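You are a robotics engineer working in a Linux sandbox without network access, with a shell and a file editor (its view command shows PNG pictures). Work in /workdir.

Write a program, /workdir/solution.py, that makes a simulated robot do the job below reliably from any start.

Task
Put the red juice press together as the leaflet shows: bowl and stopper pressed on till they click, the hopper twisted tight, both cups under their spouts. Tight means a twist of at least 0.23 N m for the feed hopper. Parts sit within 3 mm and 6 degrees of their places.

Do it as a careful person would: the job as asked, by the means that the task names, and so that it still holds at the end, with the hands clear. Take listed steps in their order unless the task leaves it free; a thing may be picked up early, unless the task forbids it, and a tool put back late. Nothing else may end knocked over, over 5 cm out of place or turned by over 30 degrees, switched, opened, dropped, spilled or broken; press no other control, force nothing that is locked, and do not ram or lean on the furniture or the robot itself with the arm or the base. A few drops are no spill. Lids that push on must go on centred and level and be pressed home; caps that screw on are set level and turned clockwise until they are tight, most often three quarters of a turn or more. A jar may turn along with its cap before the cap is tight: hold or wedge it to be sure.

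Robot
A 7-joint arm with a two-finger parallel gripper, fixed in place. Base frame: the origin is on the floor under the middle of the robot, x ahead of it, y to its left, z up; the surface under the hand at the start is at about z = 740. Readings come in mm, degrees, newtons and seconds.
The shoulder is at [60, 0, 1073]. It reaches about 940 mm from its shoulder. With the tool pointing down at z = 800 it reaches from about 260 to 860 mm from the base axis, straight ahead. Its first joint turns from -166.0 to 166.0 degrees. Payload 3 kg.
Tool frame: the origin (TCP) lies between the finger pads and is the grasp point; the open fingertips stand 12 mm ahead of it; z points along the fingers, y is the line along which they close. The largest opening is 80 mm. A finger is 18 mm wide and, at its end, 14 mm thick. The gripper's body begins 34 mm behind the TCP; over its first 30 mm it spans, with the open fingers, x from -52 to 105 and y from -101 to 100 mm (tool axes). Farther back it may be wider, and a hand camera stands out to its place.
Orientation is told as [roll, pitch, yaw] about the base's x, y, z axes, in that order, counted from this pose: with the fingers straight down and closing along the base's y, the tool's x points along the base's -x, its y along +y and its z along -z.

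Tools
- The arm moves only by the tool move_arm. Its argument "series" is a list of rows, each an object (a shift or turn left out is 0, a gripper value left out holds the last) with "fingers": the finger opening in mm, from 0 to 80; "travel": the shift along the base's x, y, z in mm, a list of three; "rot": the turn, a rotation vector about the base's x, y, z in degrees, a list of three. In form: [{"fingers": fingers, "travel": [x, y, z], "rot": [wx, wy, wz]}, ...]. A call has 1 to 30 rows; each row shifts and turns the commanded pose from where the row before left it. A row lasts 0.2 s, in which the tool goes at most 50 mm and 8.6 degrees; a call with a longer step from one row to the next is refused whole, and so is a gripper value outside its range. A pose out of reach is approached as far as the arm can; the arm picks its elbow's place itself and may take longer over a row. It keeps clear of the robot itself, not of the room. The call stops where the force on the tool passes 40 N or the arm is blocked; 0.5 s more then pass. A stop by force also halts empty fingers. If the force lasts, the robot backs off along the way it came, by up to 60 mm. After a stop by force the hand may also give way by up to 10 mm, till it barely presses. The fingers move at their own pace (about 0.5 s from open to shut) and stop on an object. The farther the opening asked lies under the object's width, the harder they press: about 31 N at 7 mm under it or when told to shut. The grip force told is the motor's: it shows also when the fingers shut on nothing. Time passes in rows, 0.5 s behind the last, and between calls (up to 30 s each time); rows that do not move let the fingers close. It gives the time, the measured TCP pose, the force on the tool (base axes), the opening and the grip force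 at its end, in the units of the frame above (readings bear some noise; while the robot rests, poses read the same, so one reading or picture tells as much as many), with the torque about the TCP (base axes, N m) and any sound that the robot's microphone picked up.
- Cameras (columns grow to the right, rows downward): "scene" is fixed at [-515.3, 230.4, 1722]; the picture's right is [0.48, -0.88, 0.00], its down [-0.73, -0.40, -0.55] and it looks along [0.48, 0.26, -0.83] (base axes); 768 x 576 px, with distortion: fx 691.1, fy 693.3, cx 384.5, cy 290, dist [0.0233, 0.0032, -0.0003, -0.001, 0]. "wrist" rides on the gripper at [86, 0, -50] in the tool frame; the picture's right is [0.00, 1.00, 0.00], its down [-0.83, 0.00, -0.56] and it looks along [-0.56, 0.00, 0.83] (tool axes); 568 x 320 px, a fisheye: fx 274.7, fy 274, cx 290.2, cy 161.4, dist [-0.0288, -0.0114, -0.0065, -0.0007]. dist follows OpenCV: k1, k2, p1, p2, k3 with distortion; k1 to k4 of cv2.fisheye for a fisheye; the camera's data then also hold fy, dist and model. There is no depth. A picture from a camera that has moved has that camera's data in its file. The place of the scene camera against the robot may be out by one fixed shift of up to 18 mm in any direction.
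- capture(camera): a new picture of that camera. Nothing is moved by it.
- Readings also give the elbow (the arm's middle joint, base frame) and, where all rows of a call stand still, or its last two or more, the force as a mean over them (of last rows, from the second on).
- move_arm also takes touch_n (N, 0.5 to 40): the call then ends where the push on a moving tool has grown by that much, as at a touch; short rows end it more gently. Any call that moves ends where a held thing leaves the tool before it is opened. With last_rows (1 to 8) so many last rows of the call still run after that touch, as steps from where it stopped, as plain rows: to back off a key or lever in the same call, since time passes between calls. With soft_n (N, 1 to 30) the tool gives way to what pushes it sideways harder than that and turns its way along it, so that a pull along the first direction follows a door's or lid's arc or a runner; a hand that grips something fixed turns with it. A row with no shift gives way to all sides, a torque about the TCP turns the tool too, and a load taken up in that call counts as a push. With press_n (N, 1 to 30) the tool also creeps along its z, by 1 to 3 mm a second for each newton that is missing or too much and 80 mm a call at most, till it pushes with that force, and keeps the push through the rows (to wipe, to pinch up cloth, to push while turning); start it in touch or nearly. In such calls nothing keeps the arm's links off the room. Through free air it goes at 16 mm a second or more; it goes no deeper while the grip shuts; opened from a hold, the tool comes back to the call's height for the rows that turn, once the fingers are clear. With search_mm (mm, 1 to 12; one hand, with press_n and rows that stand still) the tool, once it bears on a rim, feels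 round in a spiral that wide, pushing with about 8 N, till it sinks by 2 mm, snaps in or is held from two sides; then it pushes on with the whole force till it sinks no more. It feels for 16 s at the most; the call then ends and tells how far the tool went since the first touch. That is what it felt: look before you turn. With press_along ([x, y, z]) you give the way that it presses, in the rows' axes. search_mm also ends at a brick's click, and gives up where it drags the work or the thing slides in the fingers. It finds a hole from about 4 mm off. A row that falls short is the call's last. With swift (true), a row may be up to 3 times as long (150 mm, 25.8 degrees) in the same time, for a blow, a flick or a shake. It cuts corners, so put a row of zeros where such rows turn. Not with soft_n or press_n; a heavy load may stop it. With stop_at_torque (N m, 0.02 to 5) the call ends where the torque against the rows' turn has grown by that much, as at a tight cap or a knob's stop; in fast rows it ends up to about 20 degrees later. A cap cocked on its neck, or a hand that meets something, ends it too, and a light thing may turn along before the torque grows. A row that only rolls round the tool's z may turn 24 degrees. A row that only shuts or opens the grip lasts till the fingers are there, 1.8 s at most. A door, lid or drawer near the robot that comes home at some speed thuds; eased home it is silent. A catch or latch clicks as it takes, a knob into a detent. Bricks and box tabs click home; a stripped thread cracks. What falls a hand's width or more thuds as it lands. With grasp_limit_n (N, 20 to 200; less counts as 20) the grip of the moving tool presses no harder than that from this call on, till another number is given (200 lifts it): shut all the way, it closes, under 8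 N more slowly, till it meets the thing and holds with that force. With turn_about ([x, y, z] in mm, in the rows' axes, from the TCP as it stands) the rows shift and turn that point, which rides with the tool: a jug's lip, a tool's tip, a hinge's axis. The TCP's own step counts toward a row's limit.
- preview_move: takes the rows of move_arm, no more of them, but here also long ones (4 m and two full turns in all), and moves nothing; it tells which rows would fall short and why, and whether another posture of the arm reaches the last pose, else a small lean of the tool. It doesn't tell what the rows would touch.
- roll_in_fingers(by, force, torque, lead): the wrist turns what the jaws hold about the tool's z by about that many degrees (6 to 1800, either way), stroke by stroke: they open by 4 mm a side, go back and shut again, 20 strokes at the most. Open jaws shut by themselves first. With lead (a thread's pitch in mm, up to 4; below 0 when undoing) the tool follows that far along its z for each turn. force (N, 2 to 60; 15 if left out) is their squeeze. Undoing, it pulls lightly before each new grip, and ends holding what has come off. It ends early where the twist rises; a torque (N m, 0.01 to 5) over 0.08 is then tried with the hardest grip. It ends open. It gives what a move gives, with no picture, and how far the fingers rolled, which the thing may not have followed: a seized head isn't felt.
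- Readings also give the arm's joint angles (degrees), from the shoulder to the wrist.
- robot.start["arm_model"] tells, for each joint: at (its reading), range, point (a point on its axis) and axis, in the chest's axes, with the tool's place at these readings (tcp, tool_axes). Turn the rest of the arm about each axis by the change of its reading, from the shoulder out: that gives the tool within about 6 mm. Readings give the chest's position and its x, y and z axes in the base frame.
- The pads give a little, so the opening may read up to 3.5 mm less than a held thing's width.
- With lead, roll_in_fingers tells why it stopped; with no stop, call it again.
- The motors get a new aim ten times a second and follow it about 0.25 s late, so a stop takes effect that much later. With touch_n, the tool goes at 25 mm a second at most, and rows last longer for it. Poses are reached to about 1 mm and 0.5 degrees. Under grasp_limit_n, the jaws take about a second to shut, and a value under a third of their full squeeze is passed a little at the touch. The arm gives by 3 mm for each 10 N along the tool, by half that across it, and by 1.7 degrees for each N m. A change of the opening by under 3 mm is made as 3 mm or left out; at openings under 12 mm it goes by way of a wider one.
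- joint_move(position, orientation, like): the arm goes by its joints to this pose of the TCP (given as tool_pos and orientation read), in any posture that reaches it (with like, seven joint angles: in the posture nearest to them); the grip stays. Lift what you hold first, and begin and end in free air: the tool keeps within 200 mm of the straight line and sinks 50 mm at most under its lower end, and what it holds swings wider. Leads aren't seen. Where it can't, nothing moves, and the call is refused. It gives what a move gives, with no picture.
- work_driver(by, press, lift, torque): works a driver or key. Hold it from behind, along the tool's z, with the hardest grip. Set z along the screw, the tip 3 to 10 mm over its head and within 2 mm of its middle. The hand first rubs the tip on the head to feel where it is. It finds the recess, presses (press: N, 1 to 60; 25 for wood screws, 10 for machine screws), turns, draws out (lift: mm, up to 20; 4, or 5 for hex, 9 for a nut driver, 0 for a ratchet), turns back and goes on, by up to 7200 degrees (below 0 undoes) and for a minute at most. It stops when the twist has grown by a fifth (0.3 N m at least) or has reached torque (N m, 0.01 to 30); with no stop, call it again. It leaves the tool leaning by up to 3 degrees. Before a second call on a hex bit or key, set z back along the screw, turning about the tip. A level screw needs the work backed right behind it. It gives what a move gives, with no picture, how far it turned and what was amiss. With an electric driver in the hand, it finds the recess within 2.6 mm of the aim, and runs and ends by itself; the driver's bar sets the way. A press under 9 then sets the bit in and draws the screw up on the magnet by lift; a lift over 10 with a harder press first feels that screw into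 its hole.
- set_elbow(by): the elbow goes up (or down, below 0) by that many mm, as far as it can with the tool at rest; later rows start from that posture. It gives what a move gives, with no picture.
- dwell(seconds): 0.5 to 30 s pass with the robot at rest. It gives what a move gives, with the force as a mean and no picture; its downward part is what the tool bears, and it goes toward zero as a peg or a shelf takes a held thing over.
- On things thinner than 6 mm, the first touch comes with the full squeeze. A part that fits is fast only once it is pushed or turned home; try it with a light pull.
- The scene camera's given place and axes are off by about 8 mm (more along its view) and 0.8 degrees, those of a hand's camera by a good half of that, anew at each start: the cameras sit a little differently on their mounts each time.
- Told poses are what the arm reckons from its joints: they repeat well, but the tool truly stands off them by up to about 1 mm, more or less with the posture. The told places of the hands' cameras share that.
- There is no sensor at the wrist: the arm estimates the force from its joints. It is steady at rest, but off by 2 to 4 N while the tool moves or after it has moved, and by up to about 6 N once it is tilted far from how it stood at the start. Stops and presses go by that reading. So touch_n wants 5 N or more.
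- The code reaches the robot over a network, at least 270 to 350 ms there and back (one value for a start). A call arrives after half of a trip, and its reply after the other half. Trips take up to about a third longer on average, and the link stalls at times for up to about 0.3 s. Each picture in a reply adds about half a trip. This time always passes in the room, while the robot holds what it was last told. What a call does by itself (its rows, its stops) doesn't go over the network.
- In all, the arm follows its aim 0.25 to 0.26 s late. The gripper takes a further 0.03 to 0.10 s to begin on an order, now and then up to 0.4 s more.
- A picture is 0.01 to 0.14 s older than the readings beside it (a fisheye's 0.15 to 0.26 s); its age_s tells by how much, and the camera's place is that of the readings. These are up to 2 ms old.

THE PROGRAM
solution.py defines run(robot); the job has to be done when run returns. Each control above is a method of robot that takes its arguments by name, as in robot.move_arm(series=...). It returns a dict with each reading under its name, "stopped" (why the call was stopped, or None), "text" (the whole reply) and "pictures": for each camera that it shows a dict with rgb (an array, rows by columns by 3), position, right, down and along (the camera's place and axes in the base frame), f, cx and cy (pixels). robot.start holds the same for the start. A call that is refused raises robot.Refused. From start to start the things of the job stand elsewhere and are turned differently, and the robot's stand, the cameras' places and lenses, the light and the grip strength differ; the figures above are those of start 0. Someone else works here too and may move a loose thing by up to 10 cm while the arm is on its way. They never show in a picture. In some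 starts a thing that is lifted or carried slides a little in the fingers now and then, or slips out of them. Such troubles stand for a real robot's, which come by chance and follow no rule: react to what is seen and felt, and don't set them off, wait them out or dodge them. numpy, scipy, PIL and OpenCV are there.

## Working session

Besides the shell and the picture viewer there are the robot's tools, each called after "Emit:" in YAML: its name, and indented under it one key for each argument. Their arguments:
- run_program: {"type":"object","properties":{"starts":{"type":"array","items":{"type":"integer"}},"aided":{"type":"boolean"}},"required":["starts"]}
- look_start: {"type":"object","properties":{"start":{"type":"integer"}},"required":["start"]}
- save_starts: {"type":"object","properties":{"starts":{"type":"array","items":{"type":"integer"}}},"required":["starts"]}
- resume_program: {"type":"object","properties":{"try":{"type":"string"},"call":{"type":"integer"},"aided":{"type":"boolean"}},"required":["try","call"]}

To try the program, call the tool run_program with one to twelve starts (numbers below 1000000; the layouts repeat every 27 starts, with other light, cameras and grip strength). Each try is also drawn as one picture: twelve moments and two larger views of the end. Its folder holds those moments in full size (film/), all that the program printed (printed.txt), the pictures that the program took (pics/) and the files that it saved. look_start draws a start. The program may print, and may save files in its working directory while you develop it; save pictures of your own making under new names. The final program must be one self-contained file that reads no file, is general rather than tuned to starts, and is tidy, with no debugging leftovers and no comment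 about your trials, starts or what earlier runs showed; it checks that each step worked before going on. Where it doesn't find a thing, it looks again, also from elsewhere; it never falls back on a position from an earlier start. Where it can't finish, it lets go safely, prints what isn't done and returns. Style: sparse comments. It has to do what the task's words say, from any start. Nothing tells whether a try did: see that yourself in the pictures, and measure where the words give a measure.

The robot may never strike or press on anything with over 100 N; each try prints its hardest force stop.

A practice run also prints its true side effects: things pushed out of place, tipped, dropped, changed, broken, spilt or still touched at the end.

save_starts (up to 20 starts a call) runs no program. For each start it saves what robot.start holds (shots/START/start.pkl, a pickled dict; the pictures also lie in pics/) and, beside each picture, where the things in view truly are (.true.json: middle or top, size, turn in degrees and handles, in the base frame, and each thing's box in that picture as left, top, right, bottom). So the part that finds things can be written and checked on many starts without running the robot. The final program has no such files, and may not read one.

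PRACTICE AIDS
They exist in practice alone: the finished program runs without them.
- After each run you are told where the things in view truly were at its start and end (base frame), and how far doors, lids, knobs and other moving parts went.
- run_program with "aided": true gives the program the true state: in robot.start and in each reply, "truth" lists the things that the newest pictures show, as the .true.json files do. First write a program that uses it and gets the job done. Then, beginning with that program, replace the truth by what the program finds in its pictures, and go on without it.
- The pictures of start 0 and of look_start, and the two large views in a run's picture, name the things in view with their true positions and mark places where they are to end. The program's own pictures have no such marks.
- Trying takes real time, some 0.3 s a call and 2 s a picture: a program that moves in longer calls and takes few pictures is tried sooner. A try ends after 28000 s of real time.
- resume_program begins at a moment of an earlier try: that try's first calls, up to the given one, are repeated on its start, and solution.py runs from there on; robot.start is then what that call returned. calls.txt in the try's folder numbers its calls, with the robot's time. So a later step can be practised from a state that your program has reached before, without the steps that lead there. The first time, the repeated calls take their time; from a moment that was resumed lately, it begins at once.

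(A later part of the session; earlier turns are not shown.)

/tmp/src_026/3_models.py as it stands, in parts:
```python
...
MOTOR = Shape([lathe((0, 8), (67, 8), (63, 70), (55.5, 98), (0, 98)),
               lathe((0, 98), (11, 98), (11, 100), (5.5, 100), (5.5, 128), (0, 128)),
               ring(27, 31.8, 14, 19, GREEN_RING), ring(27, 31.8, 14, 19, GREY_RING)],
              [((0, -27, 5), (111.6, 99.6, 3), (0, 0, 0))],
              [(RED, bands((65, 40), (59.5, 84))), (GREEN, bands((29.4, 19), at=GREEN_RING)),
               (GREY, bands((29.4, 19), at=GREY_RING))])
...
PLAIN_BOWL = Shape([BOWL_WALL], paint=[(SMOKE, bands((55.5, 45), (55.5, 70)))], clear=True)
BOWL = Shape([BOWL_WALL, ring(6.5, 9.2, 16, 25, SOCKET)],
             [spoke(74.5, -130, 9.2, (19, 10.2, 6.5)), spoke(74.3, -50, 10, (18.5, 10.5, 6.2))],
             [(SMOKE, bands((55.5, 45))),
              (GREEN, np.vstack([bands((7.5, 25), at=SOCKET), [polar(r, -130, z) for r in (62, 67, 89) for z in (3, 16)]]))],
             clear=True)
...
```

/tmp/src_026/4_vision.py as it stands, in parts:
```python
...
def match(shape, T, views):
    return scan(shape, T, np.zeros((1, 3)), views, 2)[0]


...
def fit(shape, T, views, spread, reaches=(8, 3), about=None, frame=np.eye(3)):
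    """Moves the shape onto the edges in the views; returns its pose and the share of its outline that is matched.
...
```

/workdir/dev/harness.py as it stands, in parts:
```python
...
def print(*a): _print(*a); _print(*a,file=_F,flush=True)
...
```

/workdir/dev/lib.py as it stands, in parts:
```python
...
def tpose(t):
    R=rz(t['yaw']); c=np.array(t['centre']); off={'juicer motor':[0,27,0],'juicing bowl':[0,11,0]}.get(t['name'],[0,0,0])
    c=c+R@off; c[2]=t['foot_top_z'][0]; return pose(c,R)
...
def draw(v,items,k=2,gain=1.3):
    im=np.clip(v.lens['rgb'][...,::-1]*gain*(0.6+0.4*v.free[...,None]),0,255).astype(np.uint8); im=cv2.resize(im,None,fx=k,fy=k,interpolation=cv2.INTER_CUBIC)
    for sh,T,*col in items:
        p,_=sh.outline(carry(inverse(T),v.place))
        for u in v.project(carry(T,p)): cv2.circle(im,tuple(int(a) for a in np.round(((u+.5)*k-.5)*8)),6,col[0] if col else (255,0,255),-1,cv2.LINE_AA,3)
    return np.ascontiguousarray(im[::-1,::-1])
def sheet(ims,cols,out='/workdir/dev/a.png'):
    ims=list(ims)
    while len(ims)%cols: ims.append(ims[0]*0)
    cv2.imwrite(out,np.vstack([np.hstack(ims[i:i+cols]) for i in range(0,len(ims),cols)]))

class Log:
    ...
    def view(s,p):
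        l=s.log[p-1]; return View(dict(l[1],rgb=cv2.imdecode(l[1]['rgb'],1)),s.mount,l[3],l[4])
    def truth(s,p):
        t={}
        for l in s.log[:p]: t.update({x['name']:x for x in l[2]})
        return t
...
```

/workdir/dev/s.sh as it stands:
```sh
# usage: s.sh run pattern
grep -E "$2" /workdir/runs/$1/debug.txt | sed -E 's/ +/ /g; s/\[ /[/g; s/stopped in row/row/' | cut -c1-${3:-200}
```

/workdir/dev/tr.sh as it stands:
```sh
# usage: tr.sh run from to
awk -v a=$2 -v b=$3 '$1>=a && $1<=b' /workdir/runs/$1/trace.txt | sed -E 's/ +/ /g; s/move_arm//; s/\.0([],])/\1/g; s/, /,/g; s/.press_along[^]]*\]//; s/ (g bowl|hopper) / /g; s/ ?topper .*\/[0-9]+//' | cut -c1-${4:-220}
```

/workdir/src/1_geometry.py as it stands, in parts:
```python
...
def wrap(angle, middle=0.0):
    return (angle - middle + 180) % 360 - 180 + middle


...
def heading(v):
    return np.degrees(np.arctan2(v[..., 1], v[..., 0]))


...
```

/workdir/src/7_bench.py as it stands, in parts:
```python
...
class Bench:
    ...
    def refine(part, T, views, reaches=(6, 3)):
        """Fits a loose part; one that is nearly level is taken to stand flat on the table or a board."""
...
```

```bash
cd /workdir; sh dev/s.sh 062_start120 "bowl|HEARD|stopper|STOP|lowered|does not|motor" 190 | awk 'NR>14' | cut -c1-190 | head -90; cat runs/062_start120/printed.txt | tail -12
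```

```text
 [149 p39 249s c37] motor <[555.1 572.7 740.2] [-0. -0. -43.3] err[-0.4 0.1 0.2] tilt 0/0 yaw -0.3> 0.00 [0. 0. 0.]
 [159 p42 266s c37] check motor <[554.9 573.2 740.4] [-0. -0. -43.3] err[-0.6 0.6 0.4] tilt 0/0 yaw -0.3> 0.66
 [162 p43 273s c38] inspect bowl <[555. 573.1 894.8] [0.4 0. -43.4] err[0.4 0.8 -0.3] tilt 0/1 yaw 2.6> 0.30 0.37 [0.91 0.52 -0.07]
 [165 p43 287s c38] lowered 1.53 [-1.4 -0.5 1.1] True
 HEARD snap 170
 [171 p43 295s c38] inserted bowl <[556. 573.6 838.6] [0.3 -0.1 -43.3] err[1.3 0.4 0.6] tilt 0/0 yaw 2.7> 0.27
 [182 p46 310s c39] check motor <[554.8 572.8 740.5] [-0. -0. -43.2] err[-0.7 0.1 0.5] tilt 0/0 yaw -0.2> 0.47
 [182 p46 310s c39] on press bowl <[554.6 572.8 838.8] [-0.1 0.1 -45.9] err[-0.2 0.2 0.9] tilt 0/0 yaw 0.1> 0.43 0.19
 [182 p46 310s c40] on press bowl <[554.6 572.7 838.8] [-0.2 0.2 -45.9] err[-0.1 0.1 0.9] tilt 0/0 yaw 0.1> 0.43 0.13
 [182 p46 310s c40] verify bowl <[554.6 572.8 838.8] [-0.1 0.1 -45.9] err[-0.2 0.2 0.9] tilt 0/0 yaw 0.1> 0.19 True
 [207 p52 355s c44] motor <[554.6 573.3 740.6] [-0. -0. -43.] err[-0.9 0.6 0.6] tilt 0/0 yaw -0.0> 0.51 [-0.27 0.58 0.1 ]
 [210 p52 366s c44] lowered 0.19 [-2.5 0.9 1.3] True
 [221 p55 379s c45] check motor <[555. 572.7 740.6] [-0. -0. -43.3] err[-0.6 0. 0.6] tilt 0/0 yaw -0.3> 0.46
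 [247 p61 425s c49] motor <[555.7 572.3 740.6] [-0. -0. -43.3] err[0.2 -0.4 0.6] tilt 0/0 yaw -0.3> 0.39 [0.74 -0.42 -0.03]
 [250 p61 436s c49] lowered -0.09 [-2. -0.8 2. ] True
 [261 p64 449s c49] check motor <[554.9 572.8 740.5] [-0. -0. -43.2] err[-0.6 0.2 0.5] tilt 0/0 yaw -0.2> 0.44
 STOP row 4: the held thing left the tool; the commanded pose is now the measured one 282
 [322 p79 558s c67] motor <[554.7 573.3 740.6] [-0. -0. -43.3] err[-0.8 0.6 0.6] tilt 0/0 yaw -0.3> 0.39 [-0.16 0.44 0.16]
 [325 p79 568s c67] lowered -0.55 [-0.9 -0.9 4.8] True
 [337 p82 583s c67] check motor <[555. 572.9 740.3] [-0. -0. -43.3] err[-0.5 0.3 0.3] tilt 0/0 yaw -0.3> 0.42
 [362 p88 622s c71] motor <[554.7 572.6 740.3] [-0. -0. -43.6] err[-0.9 0. 0.3] tilt 0/0 yaw -0.6> 0.50 [-0.32 -0.35 -0.01]
 [364 p88 626s c71] lowered 5.96 [-0.7 -0.3 0.4] False
 [376 p91 641s c72] check motor <[554.9 572.8 740.1] [-0. -0. -43.3] err[-0.6 0.2 0.1] tilt 0/0 yaw -0.3> 0.43
 HEARD pop 394
 [413 p97 696s c73] check motor <[555. 572.9 739.9] [-0. -0. -43.2] err[-0.5 0.2 -0.1] tilt 0/0 yaw -0.2> 0.43
 [413 p97 696s c74] bowl bowl <[555.1 573. 837.7] [-0. -0. -45.6] err[0.2 0.3 -0.3] tilt 0/0 yaw 0.4>
 STOP row 2: the force on the tool passed its limit at 40 N (the readings are from af 444
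 HEARD snap 445
 [463 p103 777s c76] check motor <[555.1 572.9 739.9] [-0. -0. -43.3] err[-0.4 0.3 -0.1] tilt 0/0 yaw -0.3> 0.43
 [463 p103 777s c76] bowl bowl <[555.1 572.8 837.7] [-0. -0. -46.3] err[0.2 0.2 -0.3] tilt 0/0 yaw -0.3>
 STOP row 11: the torque grew by the amount asked; the commanded pose is now the meas 486
 STOP row 3: the torque grew by the amount asked; the commanded pose is now the measu 487
 [537 p118 911s c87] motor <[555.2 572.2 739.9] [-0. -0. -43.4] err[-0.4 -0.4 -0.1] tilt 0/0 yaw -0.4> 0.40 [0.07 -0.72 0.07]
 [539 p118 920s c87] lowered 0.33 [-0.8 1.6 3.6] True
 [550 p121 936s c88] check motor <[555. 572.9 739.7] [-0. -0. -43.2] err[-0.5 0.2 -0.3] tilt 0/0 yaw -0.2> 0.43
 [560 p124 948s c91] locate stopper <[75.3 788.3 739.7] [-0. -0. 0.] err[0.3 0.3 -0.3] tilt 0/0> 0.70
 [565 p125 959s c92] before grasp stopper <[73.5 789. 739.6] [-0. -0. 0.] err[-1.5 1. -0.4] tilt 0/0> 0.68 0.41 [-1.82 0.77 -0.08]
 [565 p125 959s c92] grasp stopper <[75.3 788.1 740.1] [0. -0. 0.] err[0.3 0.1 0.1] tilt 0/0>
 [570 p126 965s c92] as seen stopper <[74. 788.5 740.2] [0.1 -0.2 0.1] err[-1. 0.4 0.2] tilt 0/0> 0.53 [-1.1 0.17 -0.38]
 [576 p127 978s c92] inspect stopper <[475. 563.7 889.6] [0.2 -0.1 -152.9] err[0. -0.3 -0.4] tilt 0/0> 0.51 0.52 [0.08 0. 0. ]
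 [576 p127 978s c92] motor <[555.4 573.1 740. ] [-0. -0. -43.3] err[-0.1 0.5 -0. ] tilt 0/0 yaw -0.3> 0.45 [0.43 0.23 0.24]
 [578 p127 984s c92] lowered 6.99 [0.4 -1.6 1.2] True
 [579 p127 986s c92] lowered 6.99 [-0.8 -1.5 4.3] True
 [581 p127 991s c92] lowered 6.99 [-0.5 -0.6 0.7] True
 [583 p127 995s c92] lowered 7.19 [0.5 -0.9 1.5] True
 [585 p127 1000s c92] lowered 5.89 [0.9 -1.5 3.1] True
 [587 p127 1004s c92] lowered 7.09 [-0.8 -1.6 1.6] True
 [589 p127 1008s c92] lowered 5.90 [0.3 0. 3.2] True
 [591 p127 1013s c92] lowered 7.19 [-1.9 -2.3 1.9] True
 [593 p127 1017s c92] lowered 6.89 [-0.7 -1. 1.6] True
 [595 p127 1022s c92] lowered 6.99 [-0.1 -2.3 3.2] True
 [597 p127 1027s c92] lowered 4.80 [-3.3 0.8 1.7] True
 [599 p127 1031s c92] lowered 7.19 [-0.6 -2. 1.2] True
 [601 p127 1036s c92] lowered 5.30 [1.9 1.4 3.8] True
 [603 p127 1041s c92] lowered 7.09 [0.4 -0.7 1. ] True
 [609 p128 1048s c93] inspect stopper <[474.9 562.8 890.2] [-0.4 0.2 -153.2] err[-0. -0.2 -0.8] tilt 0/1> 0.43 0.43 [-0.07 0.02 0.62]
 [609 p128 1048s c93] motor <[555.2 573.3 739.9] [-0. -0. -43.3] err[-0.3 0.6 -0.1] tilt 0/0 yaw -0.3> 0.46 [0.21 0.39 0.23]
 [611 p128 1055s c93] lowered 7.06 [2.5 -1.3 4. ] True
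 [612 p128 1057s c93] lowered 7.06 [0.4 -1.7 3.6] True
 [614 p128 1062s c93] lowered 7.16 [-1.1 -0.7 2.1] True
 [616 p128 1066s c93] lowered 7.06 [0.1 -1.5 2.5] True
 [618 p128 1071s c93] lowered 6.96 [-0.3 -2.6 -0.5] True
 [620 p128 1075s c93] lowered 7.16 [-0.5 -0.1 2.4] True
 [622 p128 1080s c93] lowered 5.17 [0.9 1.2 2.3] True
 [624 p128 1084s c93] lowered 7.06 [-2.1 -0.7 1.1] True
 [626 p128 1088s c93] lowered 6.86 [0.9 -2.2 2. ] True
 [628 p128 1093s c93] lowered 7.16 [-0.3 -0.7 1.6] True
 [630 p128 1098s c93] lowered 5.07 [-1.8 -0.7 3. ] True
 [632 p128 1102s c93] lowered 7.06 [-2.2 -3.2 1.2] True
 [634 p128 1107s c93] lowered 4.77 [1.4 1.6 1.5] True
 [636 p128 1112s c93] lowered 6.96 [-1.4 -1.1 2. ] True
stopper: it does not go in
 [642 p129 1124s c93] inspect stopper <[222.4 542.3 777.5] [0.2 -0. -4.6] err[-0.6 0.3 -0.5] tilt 0/0> 0.55 0.55 [-0.05 0.06 -0.12]
 [644 p129 1132s c93] lowered -0.70 [-1.7 2.5 1.7] True
 [657 p132 1154s c94] check motor <[555. 573. 739.6] [-0. -0. -43.2] err[-0.5 0.3 -0.4] tilt 0/0 yaw -0.2> 0.45
 [667 p135 1171s c95] locate stopper <[222.7 542.7 747.9] [-0. -0. -0.] err[-0.3 0.7 -0.1] tilt 0/0> 0.74
 [672 p136 1181s c96] before grasp stopper <[222.3 542.7 747.9] [0. -0. -0.] err[-0.7 0.7 -0.1] tilt 0/0> 0.70 0.41 [-0.42 0.03 -0.02]
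 [672 p136 1181s c96] grasp stopper <[222.6 542.7 748. ] [0. 0. -0.] err[-0.4 0.7 0. ] tilt 0/0>
 [677 p137 1188s c96] as seen stopper <[221.6 542.7 748.2] [-0.1 -0. 0.2] err[-1.4 -0.3 0.2] tilt 0/0> 0.54 [-0.99 0.09 0.03]
 [683 p138 1200s c97] inspect stopper <[476. 563.8 889.4] [-0.1 0.3 -157.2] err[-0. -0.2 0.4] tilt 0/0> 0.47 0.47 [0.1 0.1 -0.14]
 [683 p138 1200s c97] motor <[555.2 573.5 739.8] [-0. -0. -43.3] err[-0.4 0.8 -0.2] tilt 0/0 yaw -0.3> 0.53 [0.18 0.5 0.17]
 [685 p138 1207s c97] lowered 7.86 [-0.5 -2.7 4. ] True
 [686 p138 1209s c97] lowered 6.67 [-2.2 1.8 1.7] True
 [688 p138 1214s c97] lowered 7.47 [1. -0.8 2.7] True
 [690 p138 1218s c97] lowered 7.57 [0.1 0.6 2.9] True
 [692 p138 1223s c97] lowered 5.77 [-0.9 0. 0.8] True
 [694 p138 1227s c97] lowered 7.77 [0.3 -1.2 1.6] True
 [696 p138 1232s c97] lowered 6.07 [-0.7 2.6 1.6] True
 [698 p138 1236s c97] lowered 7.77 [-1.5 -0.1 2.4] True
 [700 p138 1241s c97] lowered 7.77 [-0.8 -0.3 1.5] True
auger: it slipped out of the fingers
pusher: it has moved
stopper: it does not go in
The juice press is assembled.
```

```bash
cd /workdir; sh dev/s.sh 062_start120 "bowl|SLIDE" 190 | head -12;  sh dev/tr.sh 062_start120 128 172 200 | cut -c1-200; grep -h "verify bowl" runs/06[0-2]*/debug.txt runs/05[0-9]*/debug.txt | sed -E 's/ +/ /g' | cut -c1-150 | head -40
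```

```text
 [46 p15 61s c14] survey bowl <[334.6 821.1 747.2] [0. -0. -5.7] err[0.5 1.1 -0.8] tilt 0/0 yaw 0.3> 0.24
 SLIDE juice cup 68 [-1.3 -0.6 9.9] tilt 1 z 888.0
 [135 p36 219s c35] locate bowl <[334.4 821.5 748. ] [-0. -0. -2.8] err[0.8 1.6 0. ] tilt 0/0 yaw 3.2> 0.15
 [139 p37 230s c36] before grasp bowl <[334. 822.1 748.6] [-0. 0. -2.8] err[0.4 2.1 0.6] tilt 0/0 yaw 3.2> 0.32 0.12 [-0.39 0.55 0.54]
 [139 p37 230s c36] grasp bowl <[334.2 821.6 748.2] [-0. -0. -2.9] err[0.6 1.6 0.2] tilt 0/0 yaw 3.1>
 [144 p38 241s c36] as seen bowl <[334.3 821.3 748.7] [0.1 0.1 -3. ] err[0.8 1.3 0.7] tilt 0/0 yaw 3.0> 0.31 [-0.67 0.1 -0.26]
 [149 p39 249s c37] inspect bowl <[554.9 572.6 891.3] [0.3 0.4 -43.2] err[0.6 0.3 0.3] tilt 0/0 yaw 2.8> 0.32 0.38 [0.16 0.13 -0.07]
 [162 p43 273s c38] inspect bowl <[555. 573.1 894.8] [0.4 0. -43.4] err[0.4 0.8 -0.3] tilt 0/1 yaw 2.6> 0.30 0.37 [0.91 0.52 -0.07]
 [171 p43 295s c38] inserted bowl <[556. 573.6 838.6] [0.3 -0.1 -43.3] err[1.3 0.4 0.6] tilt 0/0 yaw 2.7> 0.27
 [182 p46 310s c39] on press bowl <[554.6 572.8 838.8] [-0.1 0.1 -45.9] err[-0.2 0.2 0.9] tilt 0/0 yaw 0.1> 0.43 0.19
 [182 p46 310s c40] on press bowl <[554.6 572.7 838.8] [-0.2 0.2 -45.9] err[-0.1 0.1 0.9] tilt 0/0 yaw 0.1> 0.43 0.13
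 [182 p46 310s c40] verify bowl <[554.6 572.8 838.8] [-0.1 0.1 -45.9] err[-0.2 0.2 0.9] tilt 0/0 yaw 0.1> 0.19 True
128  {} [-143.9 210.8 41.2] t211.7 [443.8,697.2,994] [-0.2,-13.9,131.3] F [-1.3,2.6,1.8] [-0.25,-0.23,0.29] o 76.8 J [46,54,23,52,-6,72,-70] [333,809,789] -6.0/0 [830,368,785] 163.0/0 
131  {} [-97.3 64.1 -93.1] t215.1 [348,761,900.6] [-0.2,-14,101.3] F [-1.8,1.8,1.6] [-0.38,-0.16,0.21] o 76.8 J [58,56,16,62,-7,51,-32] [333,809,789] -6.0/0 [830,368,785] 163.0/0 
134  {} [-58.5 19.5 0.2] t219.2 [288.8,780.5,900.6] [0,-13.9,41.5] F [-0.9,0.5,0.5] [-0.01,-0.24,0.13] o 76.8 J [76,55,-3,62,-7,52,38] [333,809,789] -6.0/0 [830,368,785] 163.0/0 
136  {} [0 0 0] t227.3 [288.9,780.5,900.6] [0,-13.9,41.5] F [-1,0.4,0.5] [-0.01,-0.24,0.13] o 53.8 J [76,55,-3,62,-7,52,38] [333,809,789] -6.0/0 [830,368,785] 163.0/0 
138  {} [ 41. 19.5 -30.6] t229.6 [329.4,801,870.8] [-0.3,-25,78.4] F [-1,1.1,1.9] [-0.24,-0.15,0.17] o 53.8 J [65,59,9,65,-7,32,-5] [333,809,789] -6.0/0 [830,368,785] 163.0/0 
140  {} [ 0.7 2.5 -6.6] t231.7 [330.8,801.9,863.5] [0.4,-25.1,77.8] F [-1,1.2,2.3] [-0.3,-0.21,0.26] o 53.8 J [65,60,9,64,-7,31,-5] [333,809,789] -6.0/0 [830,368,785] 163.0/0 
141  {'touch_n': 6} [ 3.3 15.7 -34.4] t234.1 [333.9,818,828.6] [0.4,-25.1,77.9] F [0,1,2.3] [-0.29,-0.14,0.26] o 53.8 J [66,70,9,52,-7,34,-6] [333,809,789] -6.0/0 [830,368,785] 163.0/0 
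142  {} [0 0 0] t240.0 [334.1,818,829.6] [0.2,-25.1,77.9] F [-1.4,0.3,2.3] [-0.18,-0.22,0.21] o 76.0 J [66,70,9,52,-7,34,-6] [333,809,789] -6.0/0 [830,368,785] 163.0/0 
143  {} [0 0 0] t241.1 [334.1,818,829.6] [0.2,-25.1,77.9] F [-1.3,0.3,2.3] [-0.18,-0.23,0.21] o 76.0 J [66,70,9,52,-7,34,-6] [333,809,789] -6.0/0 [830,368,785] 163.0/0 
145  {} [ 0. 0. 25.] t243.3 [333.9,818.7,852.9] [0.4,-25.1,77.8] F [-1,2.6,-0.7] [-0.31,-0.11,0.14] o 76.0 J [66,67,9,54,-7,35,-5] [333,810,812] -6.0/0 [830,368,785] 163.0/0 
147  {} [ 0. 0. 90.] t245.4 [333.7,818.4,942.1] [0.4,-25,77.8] F [-2.1,1.6,1] [-0.38,-0.24,0.17] o 76.0 J [66,58,10,56,-6,42,-5] [333,810,902] -6.0/0 [830,368,785] 163.0/0 
148  {} [ 219.2 -247.8 30. ] t249.1 [553.1,570.5,972.6] [0.6,-25.1,37.5] F [-0.3,1.2,-1.2] [-0.08,-0.1,0.1] o 76.0 J [54,32,-5,97,-5,27,16] [547,564,932] -46.0/1 [830,368,785] 163.0/0 
151  {} [-143. -76.1 35.9] t253.5 [410.4,494.7,1008.4] [-0.4,-0.2,-40.7] F [0.2,3.7,-0.2] [-0.3,0,0] o 76.0 J [67,14,-14,110,4,57,93] [391,510,975] -125.0/25 [830,368,785] 163.0/0 
152  {'touch_n': 8} [ -0.2 -0.2 -24.9] t255.4 [409.6,494.7,983.3] [0,-0.1,-41] F [-1.6,-0.4,-1.2] [0.15,-0.23,0.19] o 76.0 J [70,16,-16,112,5,53,92] [390,510,951] -125.0/25 [830,368,785] 163.0/0 
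155  {} [223.9 -66.9 0.1] t259.6 [634.7,427.8,983.8] [-0.2,0.2,49.6] F [-2.3,2.5,-0.7] [-0.18,-0.35,-0.02] o 76.0 J [41,35,-6,81,3,64,-15] [620,408,951] -35.0/25 [830,368,785] 163.0/0 
158  {} [-184.5 259.1 9.2] t266.2 [449.8,686.7,992.9] [-0.1,14.1,-130.8] F [-0.7,-3,-0.2] [0.03,-0.11,0.12] o 76.0 J [43,44,26,72,-25,55,-156] [469,712,967] 144.0/38 [830,368,785] 163.0/0 
161  {} [ 102.7 -115.4 -18.1] t273.3 [552.5,570.8,975.6] [0.3,-24.8,37.5] F [-0.3,-1,-1.1] [-0.01,-0.14,0.2] o 76.0 J [61,32,-13,97,3,28,12] [546,565,935] -46.0/1 [830,368,785] 163.0/0 
163  {} [ -0.1 0.4 -10.9] t275.3 [553.3,571.3,964.7] [0,-24.4,37.7] F [0.6,-1.5,0.5] [0.03,-0.02,0.14] o 76.0 J [61,33,-13,96,3,27,12] [547,565,924] -46.0/0 [830,368,785] 163.0/0 
164  {'touch_n': 6} [ 0. 0. -29.5] t282.1 [553.4,571.4,934.5] [0,-24.4,37.7] F [-1.4,-1.3,0.9] [0.02,-0.13,0.13] o 76.0 J [60,36,-12,97,3,24,12] [547,565,894] -46.0/1 [830,368,785] 163.0/0 
165  {'touch_n': 6} [ 0. 0. -27.5] t287.4 [553.2,571.7,921.3] [0.1,-24.2,37.7] F [-1.4,-0.5,1.1] [-0.13,-0.07,0.13] o 76.0 J [60,37,-12,97,3,23,12] [547,565,881] -46.0/0 [830,368,785] 163.0/0 
166  {} [-0.3 -0.3 -3. ] t288.6 [553,571.3,921.2] [0.2,-24.4,37.7] F [-0.3,-0.7,5.4] [-0.06,0.02,0.15] o 76.0 J [60,37,-12,97,3,23,12] [546,564,881] -46.0/0 [830,368,785] 163.0/0 
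167  {} [-0.3 -0.3 -3. ] t289.9 [553,571.3,921.1] [0.2,-24.4,37.7] F [-1,0.9,8.5] [-0.24,-0.04,0.09] o 76.0 J [60,37,-12,97,3,23,12] [546,564,880] -46.0/0 [830,368,785] 163.0/0 
168  {} [-0.3 -0.3 -3. ] t291.1 [553,571.3,921] [0.2,-24.5,37.7] F [-1.2,-0.4,14.3] [-0.25,0.09,0.13] o 76.0 J [60,37,-12,97,3,23,12] [546,565,880] -46.0/0 [830,368,785] 163.0/0 
169  {} [-0.3 -0.3 -3. ] t292.3 [553.1,571.4,920.9] [0.2,-24.7,37.7] F [-1.9,-1.2,18.7] [-0.27,0.08,0.12] o 76.0 J [60,37,-12,97,3,22,12] [547,565,880] -46.0/0 [830,368,785] 163.0/0 
170  {} [-0.3 -0.3 -3. ] t293.6 [553.1,571.3,920] [0.1,-25,37.7] F [1.4,0,22.4] [-0.32,0.08,0.09] o 76.0 J [60,37,-12,97,3,22,12] [547,565,879] -46.0/0 [830,368,785] 163.0/0 snap
171  {} [ 1.3 1.5 14.1] t295.1 [553.1,571.3,920] [0.1,-24.8,37.7] F [-0.4,-1,2.2] [0.16,-0.08,0.28] o 76.0 J [60,37,-12,97,3,22,12] [547,565,879] -46.0/0 [830,368,785] 163.0/0 
172  {} [0 0 0] t296.5 [553.1,571.2,919.9] [0.1,-24.6,37.7] F [-1.9,-1.3,1.6] [-0.03,-0.15,0.22] o 53.8 J [60,37,-12,97,3,23,12] [547,565,879] -46.0/0 [830,368,785] 163.0/0 
 [182 p46 310s c40] verify bowl <[554.6 572.8 838.8] [ -0.1 0.1 -45.9] err[-0.2 0.2 0.9] tilt 0/0 yaw 0.1> 0.19 True
 [167 p42 281s c37] verify bowl <[480. 479.5 838. ] [ -0.2 0.1 -146.4] err[ 0. -0.4 0.1] tilt 0/0 yaw -0.4> 0.16 False
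 [176 p45 293s c39] verify bowl <[480.2 479.4 838.1] [ -0.1 0.1 -146.4] err[ 0.2 -0.5 0.1] tilt 0/0 yaw -0.4> 0.17 False
 [211 p51 353s c43] verify bowl <[480. 479.3 838. ] [ -0.2 0.1 -137.2] err[ 0.6 -0.6 0. ] tilt 0/0 yaw -0.2> 0.15 True
 [168 p42 282s c42] verify bowl <[339.4 568.1 837.5] [ -0.2 0.2 -46.1] err[ 0.6 0.5 -0.5] tilt 0/0 yaw -0.1> 0.25 True
 [170 p42 281s c39] verify bowl <[392.8 527. 840.1] [-0.2 0.2 24.5] err[-0.5 0.2 2.1] tilt 0/0 yaw -0.5> 0.26 True
 [170 p42 285s c39] verify bowl <[439.7 556.9 838. ] [ -0. 0.3 -36.7] err[-1.6 1. -0. ] tilt 0/0 yaw 0.3> 0.18 True
```

```bash
cd /workdir; sh dev/s.sh 062_start122 "bowl|SLIDE|HEARD" 170 | head -30; cat > dev/t29.py <<'E'
exec(open('/workdir/dev/lib.py').read())
L=Log('062_start120'); T=tpose(L.truth(36)['juicing bowl']); vs=[L.view(p) for p in (34,35,36,37,38,39)]
sheet([draw(v,[],1) for v in vs],3)
E
python dev/t29.py
```

```text
 [44 p15 58s c13] survey bowl <[256.3 814.7 747.5] [0. -0. -55.2] err[0.2 0.4 -0.5] tilt 0/0 yaw 0.8> 0.19
 [133 p36 217s c34] locate bowl <[256. 814.6 747.7] [-0. -0. -48.1] err[0.8 -0.7 -0.3] tilt 0/0 yaw 7.9> 0.15
 [137 p37 227s c35] before grasp bowl <[256.1 815.2 747.7] [-0. -0. -48.1] err[0.9 -0.2 -0.3] tilt 0/0 yaw 7.9> 0.38 0.18 [0.09 0.54 0.07]
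 [137 p37 227s c35] grasp bowl <[256.1 814.8 747.7] [-0. -0. -47.3] err[1. -0.6 -0.3] tilt 0/0 yaw 8.7>
 [142 p38 238s c35] as seen bowl <[255.8 815.3 747.4] [0.2 0.3 -47.1] err[0.9 -0.4 -0.7] tilt 0/0 yaw 8.9> 0.25 [-0.06 0.18 0.09]
 [147 p39 246s c35] inspect bowl <[480.2 480.1 892.5] [0.2 0.4 -137.6] err[-0.3 -1.1 -0.5] tilt 0/0 yaw 8.4> 0.31 0.37 [-0.21 -0.08 0.46]
 HEARD snap 155
 [156 p39 267s c36] inserted bowl <[481.4 479.4 837.9] [0.5 0. -137.5] err[-0.3 -1.6 -0.1] tilt 0/0 yaw 8.5> 0.25
 [167 p42 281s c37] on press bowl <[480. 479.5 838. ] [-0.2 0.1 -146.4] err[0. -0.4 0.1] tilt 0/0 yaw -0.4> 0.47 0.16
 [167 p42 281s c37] on press bowl <[480. 479.5 838.1] [-0.2 0.1 -146.4] err[0. -0.4 0.1] tilt 0/0 yaw -0.4> 0.47 0.11
 [167 p42 281s c37] verify bowl <[480. 479.5 838. ] [-0.2 0.1 -146.4] err[0. -0.4 0.1] tilt 0/0 yaw -0.4> 0.16 False
 [176 p45 293s c39] on press bowl <[480.2 479.4 838.1] [-0.1 0.1 -146.4] err[0.2 -0.5 0.1] tilt 0/0 yaw -0.4> 0.47 0.17
 [176 p45 293s c39] on press bowl <[480.2 479.4 838.1] [-0.1 0.1 -146.4] err[0.2 -0.5 0.1] tilt 0/0 yaw -0.4> 0.47 0.12
 [176 p45 293s c39] verify bowl <[480.2 479.4 838.1] [-0.1 0.1 -146.4] err[0.2 -0.5 0.1] tilt 0/0 yaw -0.4> 0.17 False
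 [181 p46 306s c40] before grasp bowl <[479.5 479.1 837.7] [-0.1 0.1 -146.4] err[-0.5 -0.8 -0.2] tilt 0/0 yaw -0.4> 0.52 0.23 [-0.73 -0.28 -0.3 ]
 [181 p46 306s c41] grasp bowl <[480.1 479.3 838.1] [0. 0. -146.3] err[0. -0.5 0.1] tilt 0/0 yaw -0.3>
 [186 p47 312s c41] as seen bowl <[479.8 478.8 838.2] [0.2 0.1 -146.3] err[-0.4 -1.1 0.2] tilt 0/0 yaw -0.3> 0.44 [-0.76 0.25 -0.28]
 HEARD pop 187
 [192 p48 319s c41] inspect bowl <[480.5 480.2 891.1] [0.3 0. -138.2] err[0.1 0.4 -0.9] tilt 0/0 yaw -0.2> 0.49 0.49 [-0.06 0.2 -0.01]
 HEARD snap 199
 [200 p48 338s c41] inserted bowl <[480.1 479.4 838. ] [-0.1 0. -137.1] err[0.7 -0.5 0. ] tilt 0/0 yaw -0.1> 0.27
 [211 p51 353s c42] on press bowl <[480. 479.3 838. ] [-0.2 0.1 -137.2] err[0.6 -0.6 0. ] tilt 0/0 yaw -0.2> 0.44 0.15
 [211 p51 353s c43] on press bowl <[479.9 479.3 838. ] [-0.2 0.1 -137.2] err[0.6 -0.6 0. ] tilt 0/0 yaw -0.2> 0.44 0.11
 [211 p51 353s c43] verify bowl <[480. 479.3 838. ] [-0.2 0.1 -137.2] err[0.6 -0.6 0. ] tilt 0/0 yaw -0.2> 0.15 True
 HEARD snap 490
```

View /workdir/dev/a.png

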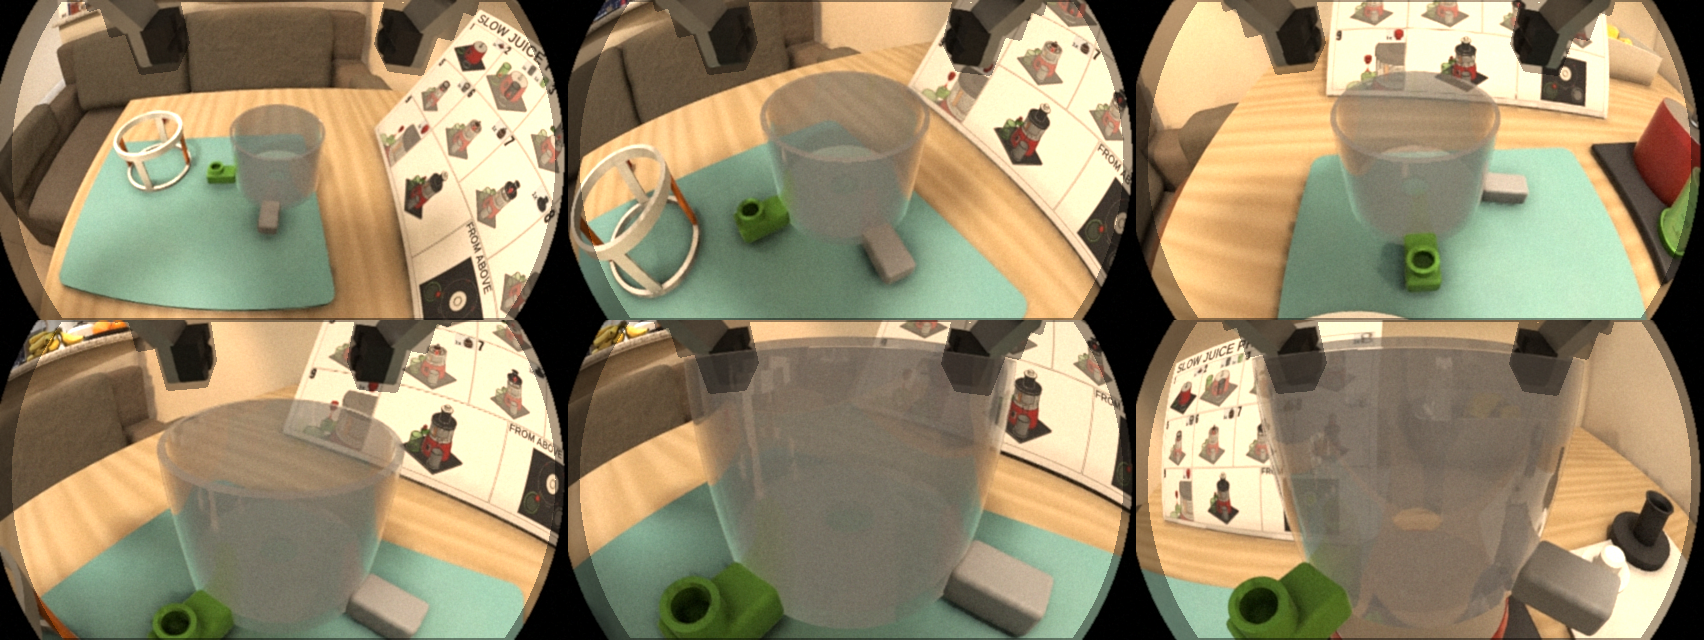

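```bash
cd /workdir; cat > dev/t30.py <<'E'
exec(open('/workdir/dev/lib.py').read())
for f in sorted(glob.glob('/workdir/runs/0[3-6]*/log2.pkl')):
    run=f.split('/')[-2]
    try: L=Log(run)
    except Exception as e: continue
    seen=0
    for e in L.events:
        if e[1][0]=='locate' and e[1][1]=='bowl' and e[1][2] is not None and seen<1:
            seen+=1
            p=e[0]; t=L.truth(p).get('juicing bowl')
            if t is None: continue
            vs=[L.view(k) for k in (p-2,p-1,p)]; T=e[1][2]
            T2,q=fit(BOWL,T,vs,[0,0,0,0,0,8],(16,4),frame=T[:3,:3])
            T3,q3=Bench.refine(type('P',(),{'shape':BOWL}),T2,vs,(3,))
            print(run,t['tilt'],*[f"{wrap(heading(X[:3,0])-t['yaw']):.1f}" for X in (T,T2,T3)],f'{q:.2f} {q3:.2f}', f'{match(BOWL,T3,vs):.2f} {match(PLAIN_BOWL,T3,vs):.2f}')
E
python dev/t30.py
```

```text
035_start54 0 0.3 0.3 0.3 0.48 0.48 0.31 0.18
035_start56 0 -0.3 -0.3 -0.3 0.41 0.41 0.22 0.19
035_start71 0 0.5 0.5 0.5 0.42 0.42 0.28 0.16
042_start61 0 -0.2 -0.2 -0.2 0.43 0.43 0.28 0.17
042_start62 0 -0.5 -0.5 -0.5 0.46 0.46 0.13 0.20
042_start64 0 -0.4 -0.4 -0.4 0.49 0.49 0.26 0.19
042_start65 0 -0.4 -0.4 -0.4 0.40 0.40 0.21 0.18
042_start83 0 0.3 0.2 0.3 0.46 0.46 0.24 0.19
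042_start98 0 0.4 0.4 0.4 0.42 0.42 0.28 0.17
062_start120 0 3.2 0.2 0.2 0.40 0.40 0.25 0.15
062_start122 0 7.9 0.2 0.1 0.45 0.45 0.22 0.18
062_start123 0 0.2 0.2 0.2 0.44 0.44 0.27 0.17
062_start124 0 -0.0 -0.0 -0.0 0.39 0.39 0.11 0.17
062_start126 0 -0.3 -0.3 -0.3 0.42 0.42 0.17 0.17
062_start127 0 -0.0 -0.0 -0.0 0.42 0.42 0.21 0.17
```

```bash
cd /workdir; cat > dev/t31.py <<'E'
exec(open('/workdir/dev/lib.py').read())
for f in sorted(glob.glob('/workdir/runs/0[3-6]*/log2.pkl')):
    run=f.split('/')[-2]
    try: L=Log(run)
    except Exception as e: continue
    for e in L.events:
        if e[1][0]=='calibrated':
            p=e[0]; T=e[1][1]
            print(run,*[f"{fit(MOTOR,T,[L.view(k)],[0]*6,(3,))[1]:.2f}" for k in range(1,p+1) if L.log[k-1][0]=='wrist'])
E
python dev/t31.py; grep -h "bowl bowl" runs/05[6-9]*/debug.txt runs/06[01]*/debug.txt | sed -E 's/ +/ /g' | cut -c1-150
```

```text
035_start54 0.67 0.74 0.69 0.76 0.88 0.89 0.88 0.68 0.80 0.55 0.64 0.71 0.77 0.72
035_start56 0.64 0.69 0.56 0.68 0.78 0.66 0.72 0.62 0.74 0.77 0.67 0.54 0.61 0.74
035_start71 0.58 0.74 0.67 0.86 0.00 0.73 0.77 0.64 0.77 0.56 0.55 0.67 0.72 0.77
042_start61 0.58 0.70 0.64 0.76 0.91 0.83 0.69 0.93 0.75 0.53 0.64 0.72 0.76 0.69
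042_start62 0.59 0.72 0.70 0.71 0.87 0.76 0.74 0.00 0.73 0.70 0.76 0.62 0.62 0.67
042_start64 0.65 0.75 0.63 0.80 0.87 0.79 0.68 0.90 0.81 0.68 0.72 0.67 0.64 0.72
042_start65 0.61 0.68 0.67 0.73 0.86 0.80 0.58 0.91 0.88 0.62 0.71 0.70 0.64 0.61
042_start83 0.63 0.68 0.63 0.70 0.91 0.44 0.67 0.87 0.79 0.76 0.67 0.66 0.66 0.75
042_start98 0.62 0.70 0.63 0.72 0.00 0.89 0.63 0.88 0.70 0.56 0.59 0.67 0.72 0.75
062_start120 0.63 0.75 0.64 0.71 0.86 0.60 0.67 0.93 0.88 0.78 0.69 0.62 0.59 0.71
062_start122 0.64 0.71 0.63 0.71 0.89 0.81 0.68 0.89 0.82 0.60 0.66 0.60 0.67 0.75
062_start123 0.68 0.76 0.60 0.72 0.87 0.85 0.70 0.85 0.81 0.58 0.63 0.74 0.69 0.73
062_start124 0.76 0.64 0.63 0.76 0.90 0.85 0.70 0.92 0.78 0.08 0.10 0.08 0.08 0.08
062_start126 0.63 0.70 0.65 0.70 0.90 0.86 0.56 0.91 0.88 0.63 0.76 0.62 0.65 0.65
062_start127 0.60 0.73 0.66 0.65 0.81 0.68 0.62 0.92 0.77 0.66 0.66 0.61 0.57 0.68
 [41 p7 1131s c2] bowl bowl <[445.2 567.7 837.8] [ 0. -0. 50.7] err[-0.2 0.7 -0.2] tilt 0/0 yaw -0.3>
 [96 p21 1218s c7] bowl bowl <[445.1 567.4 837.5] [-0. -0. 50.7] err[-0.4 0.5 -0.5] tilt 0/0 yaw -0.3>
 [14 p4 697s c2] bowl bowl <[ 37.4 580.9 837.2] [-0. -0. -6.7] err[-0.8 -0. -0.8] tilt 0/0 yaw 0.3>
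 [66 p10 782s c4] bowl bowl <[ 36.9 581.4 836.8] [-0. -0. -7.7] err[-0.6 0.5 -1.2] tilt 0/0 yaw 0.3>grep: runs/06[01]*/debug.txt: No such file or directory
```

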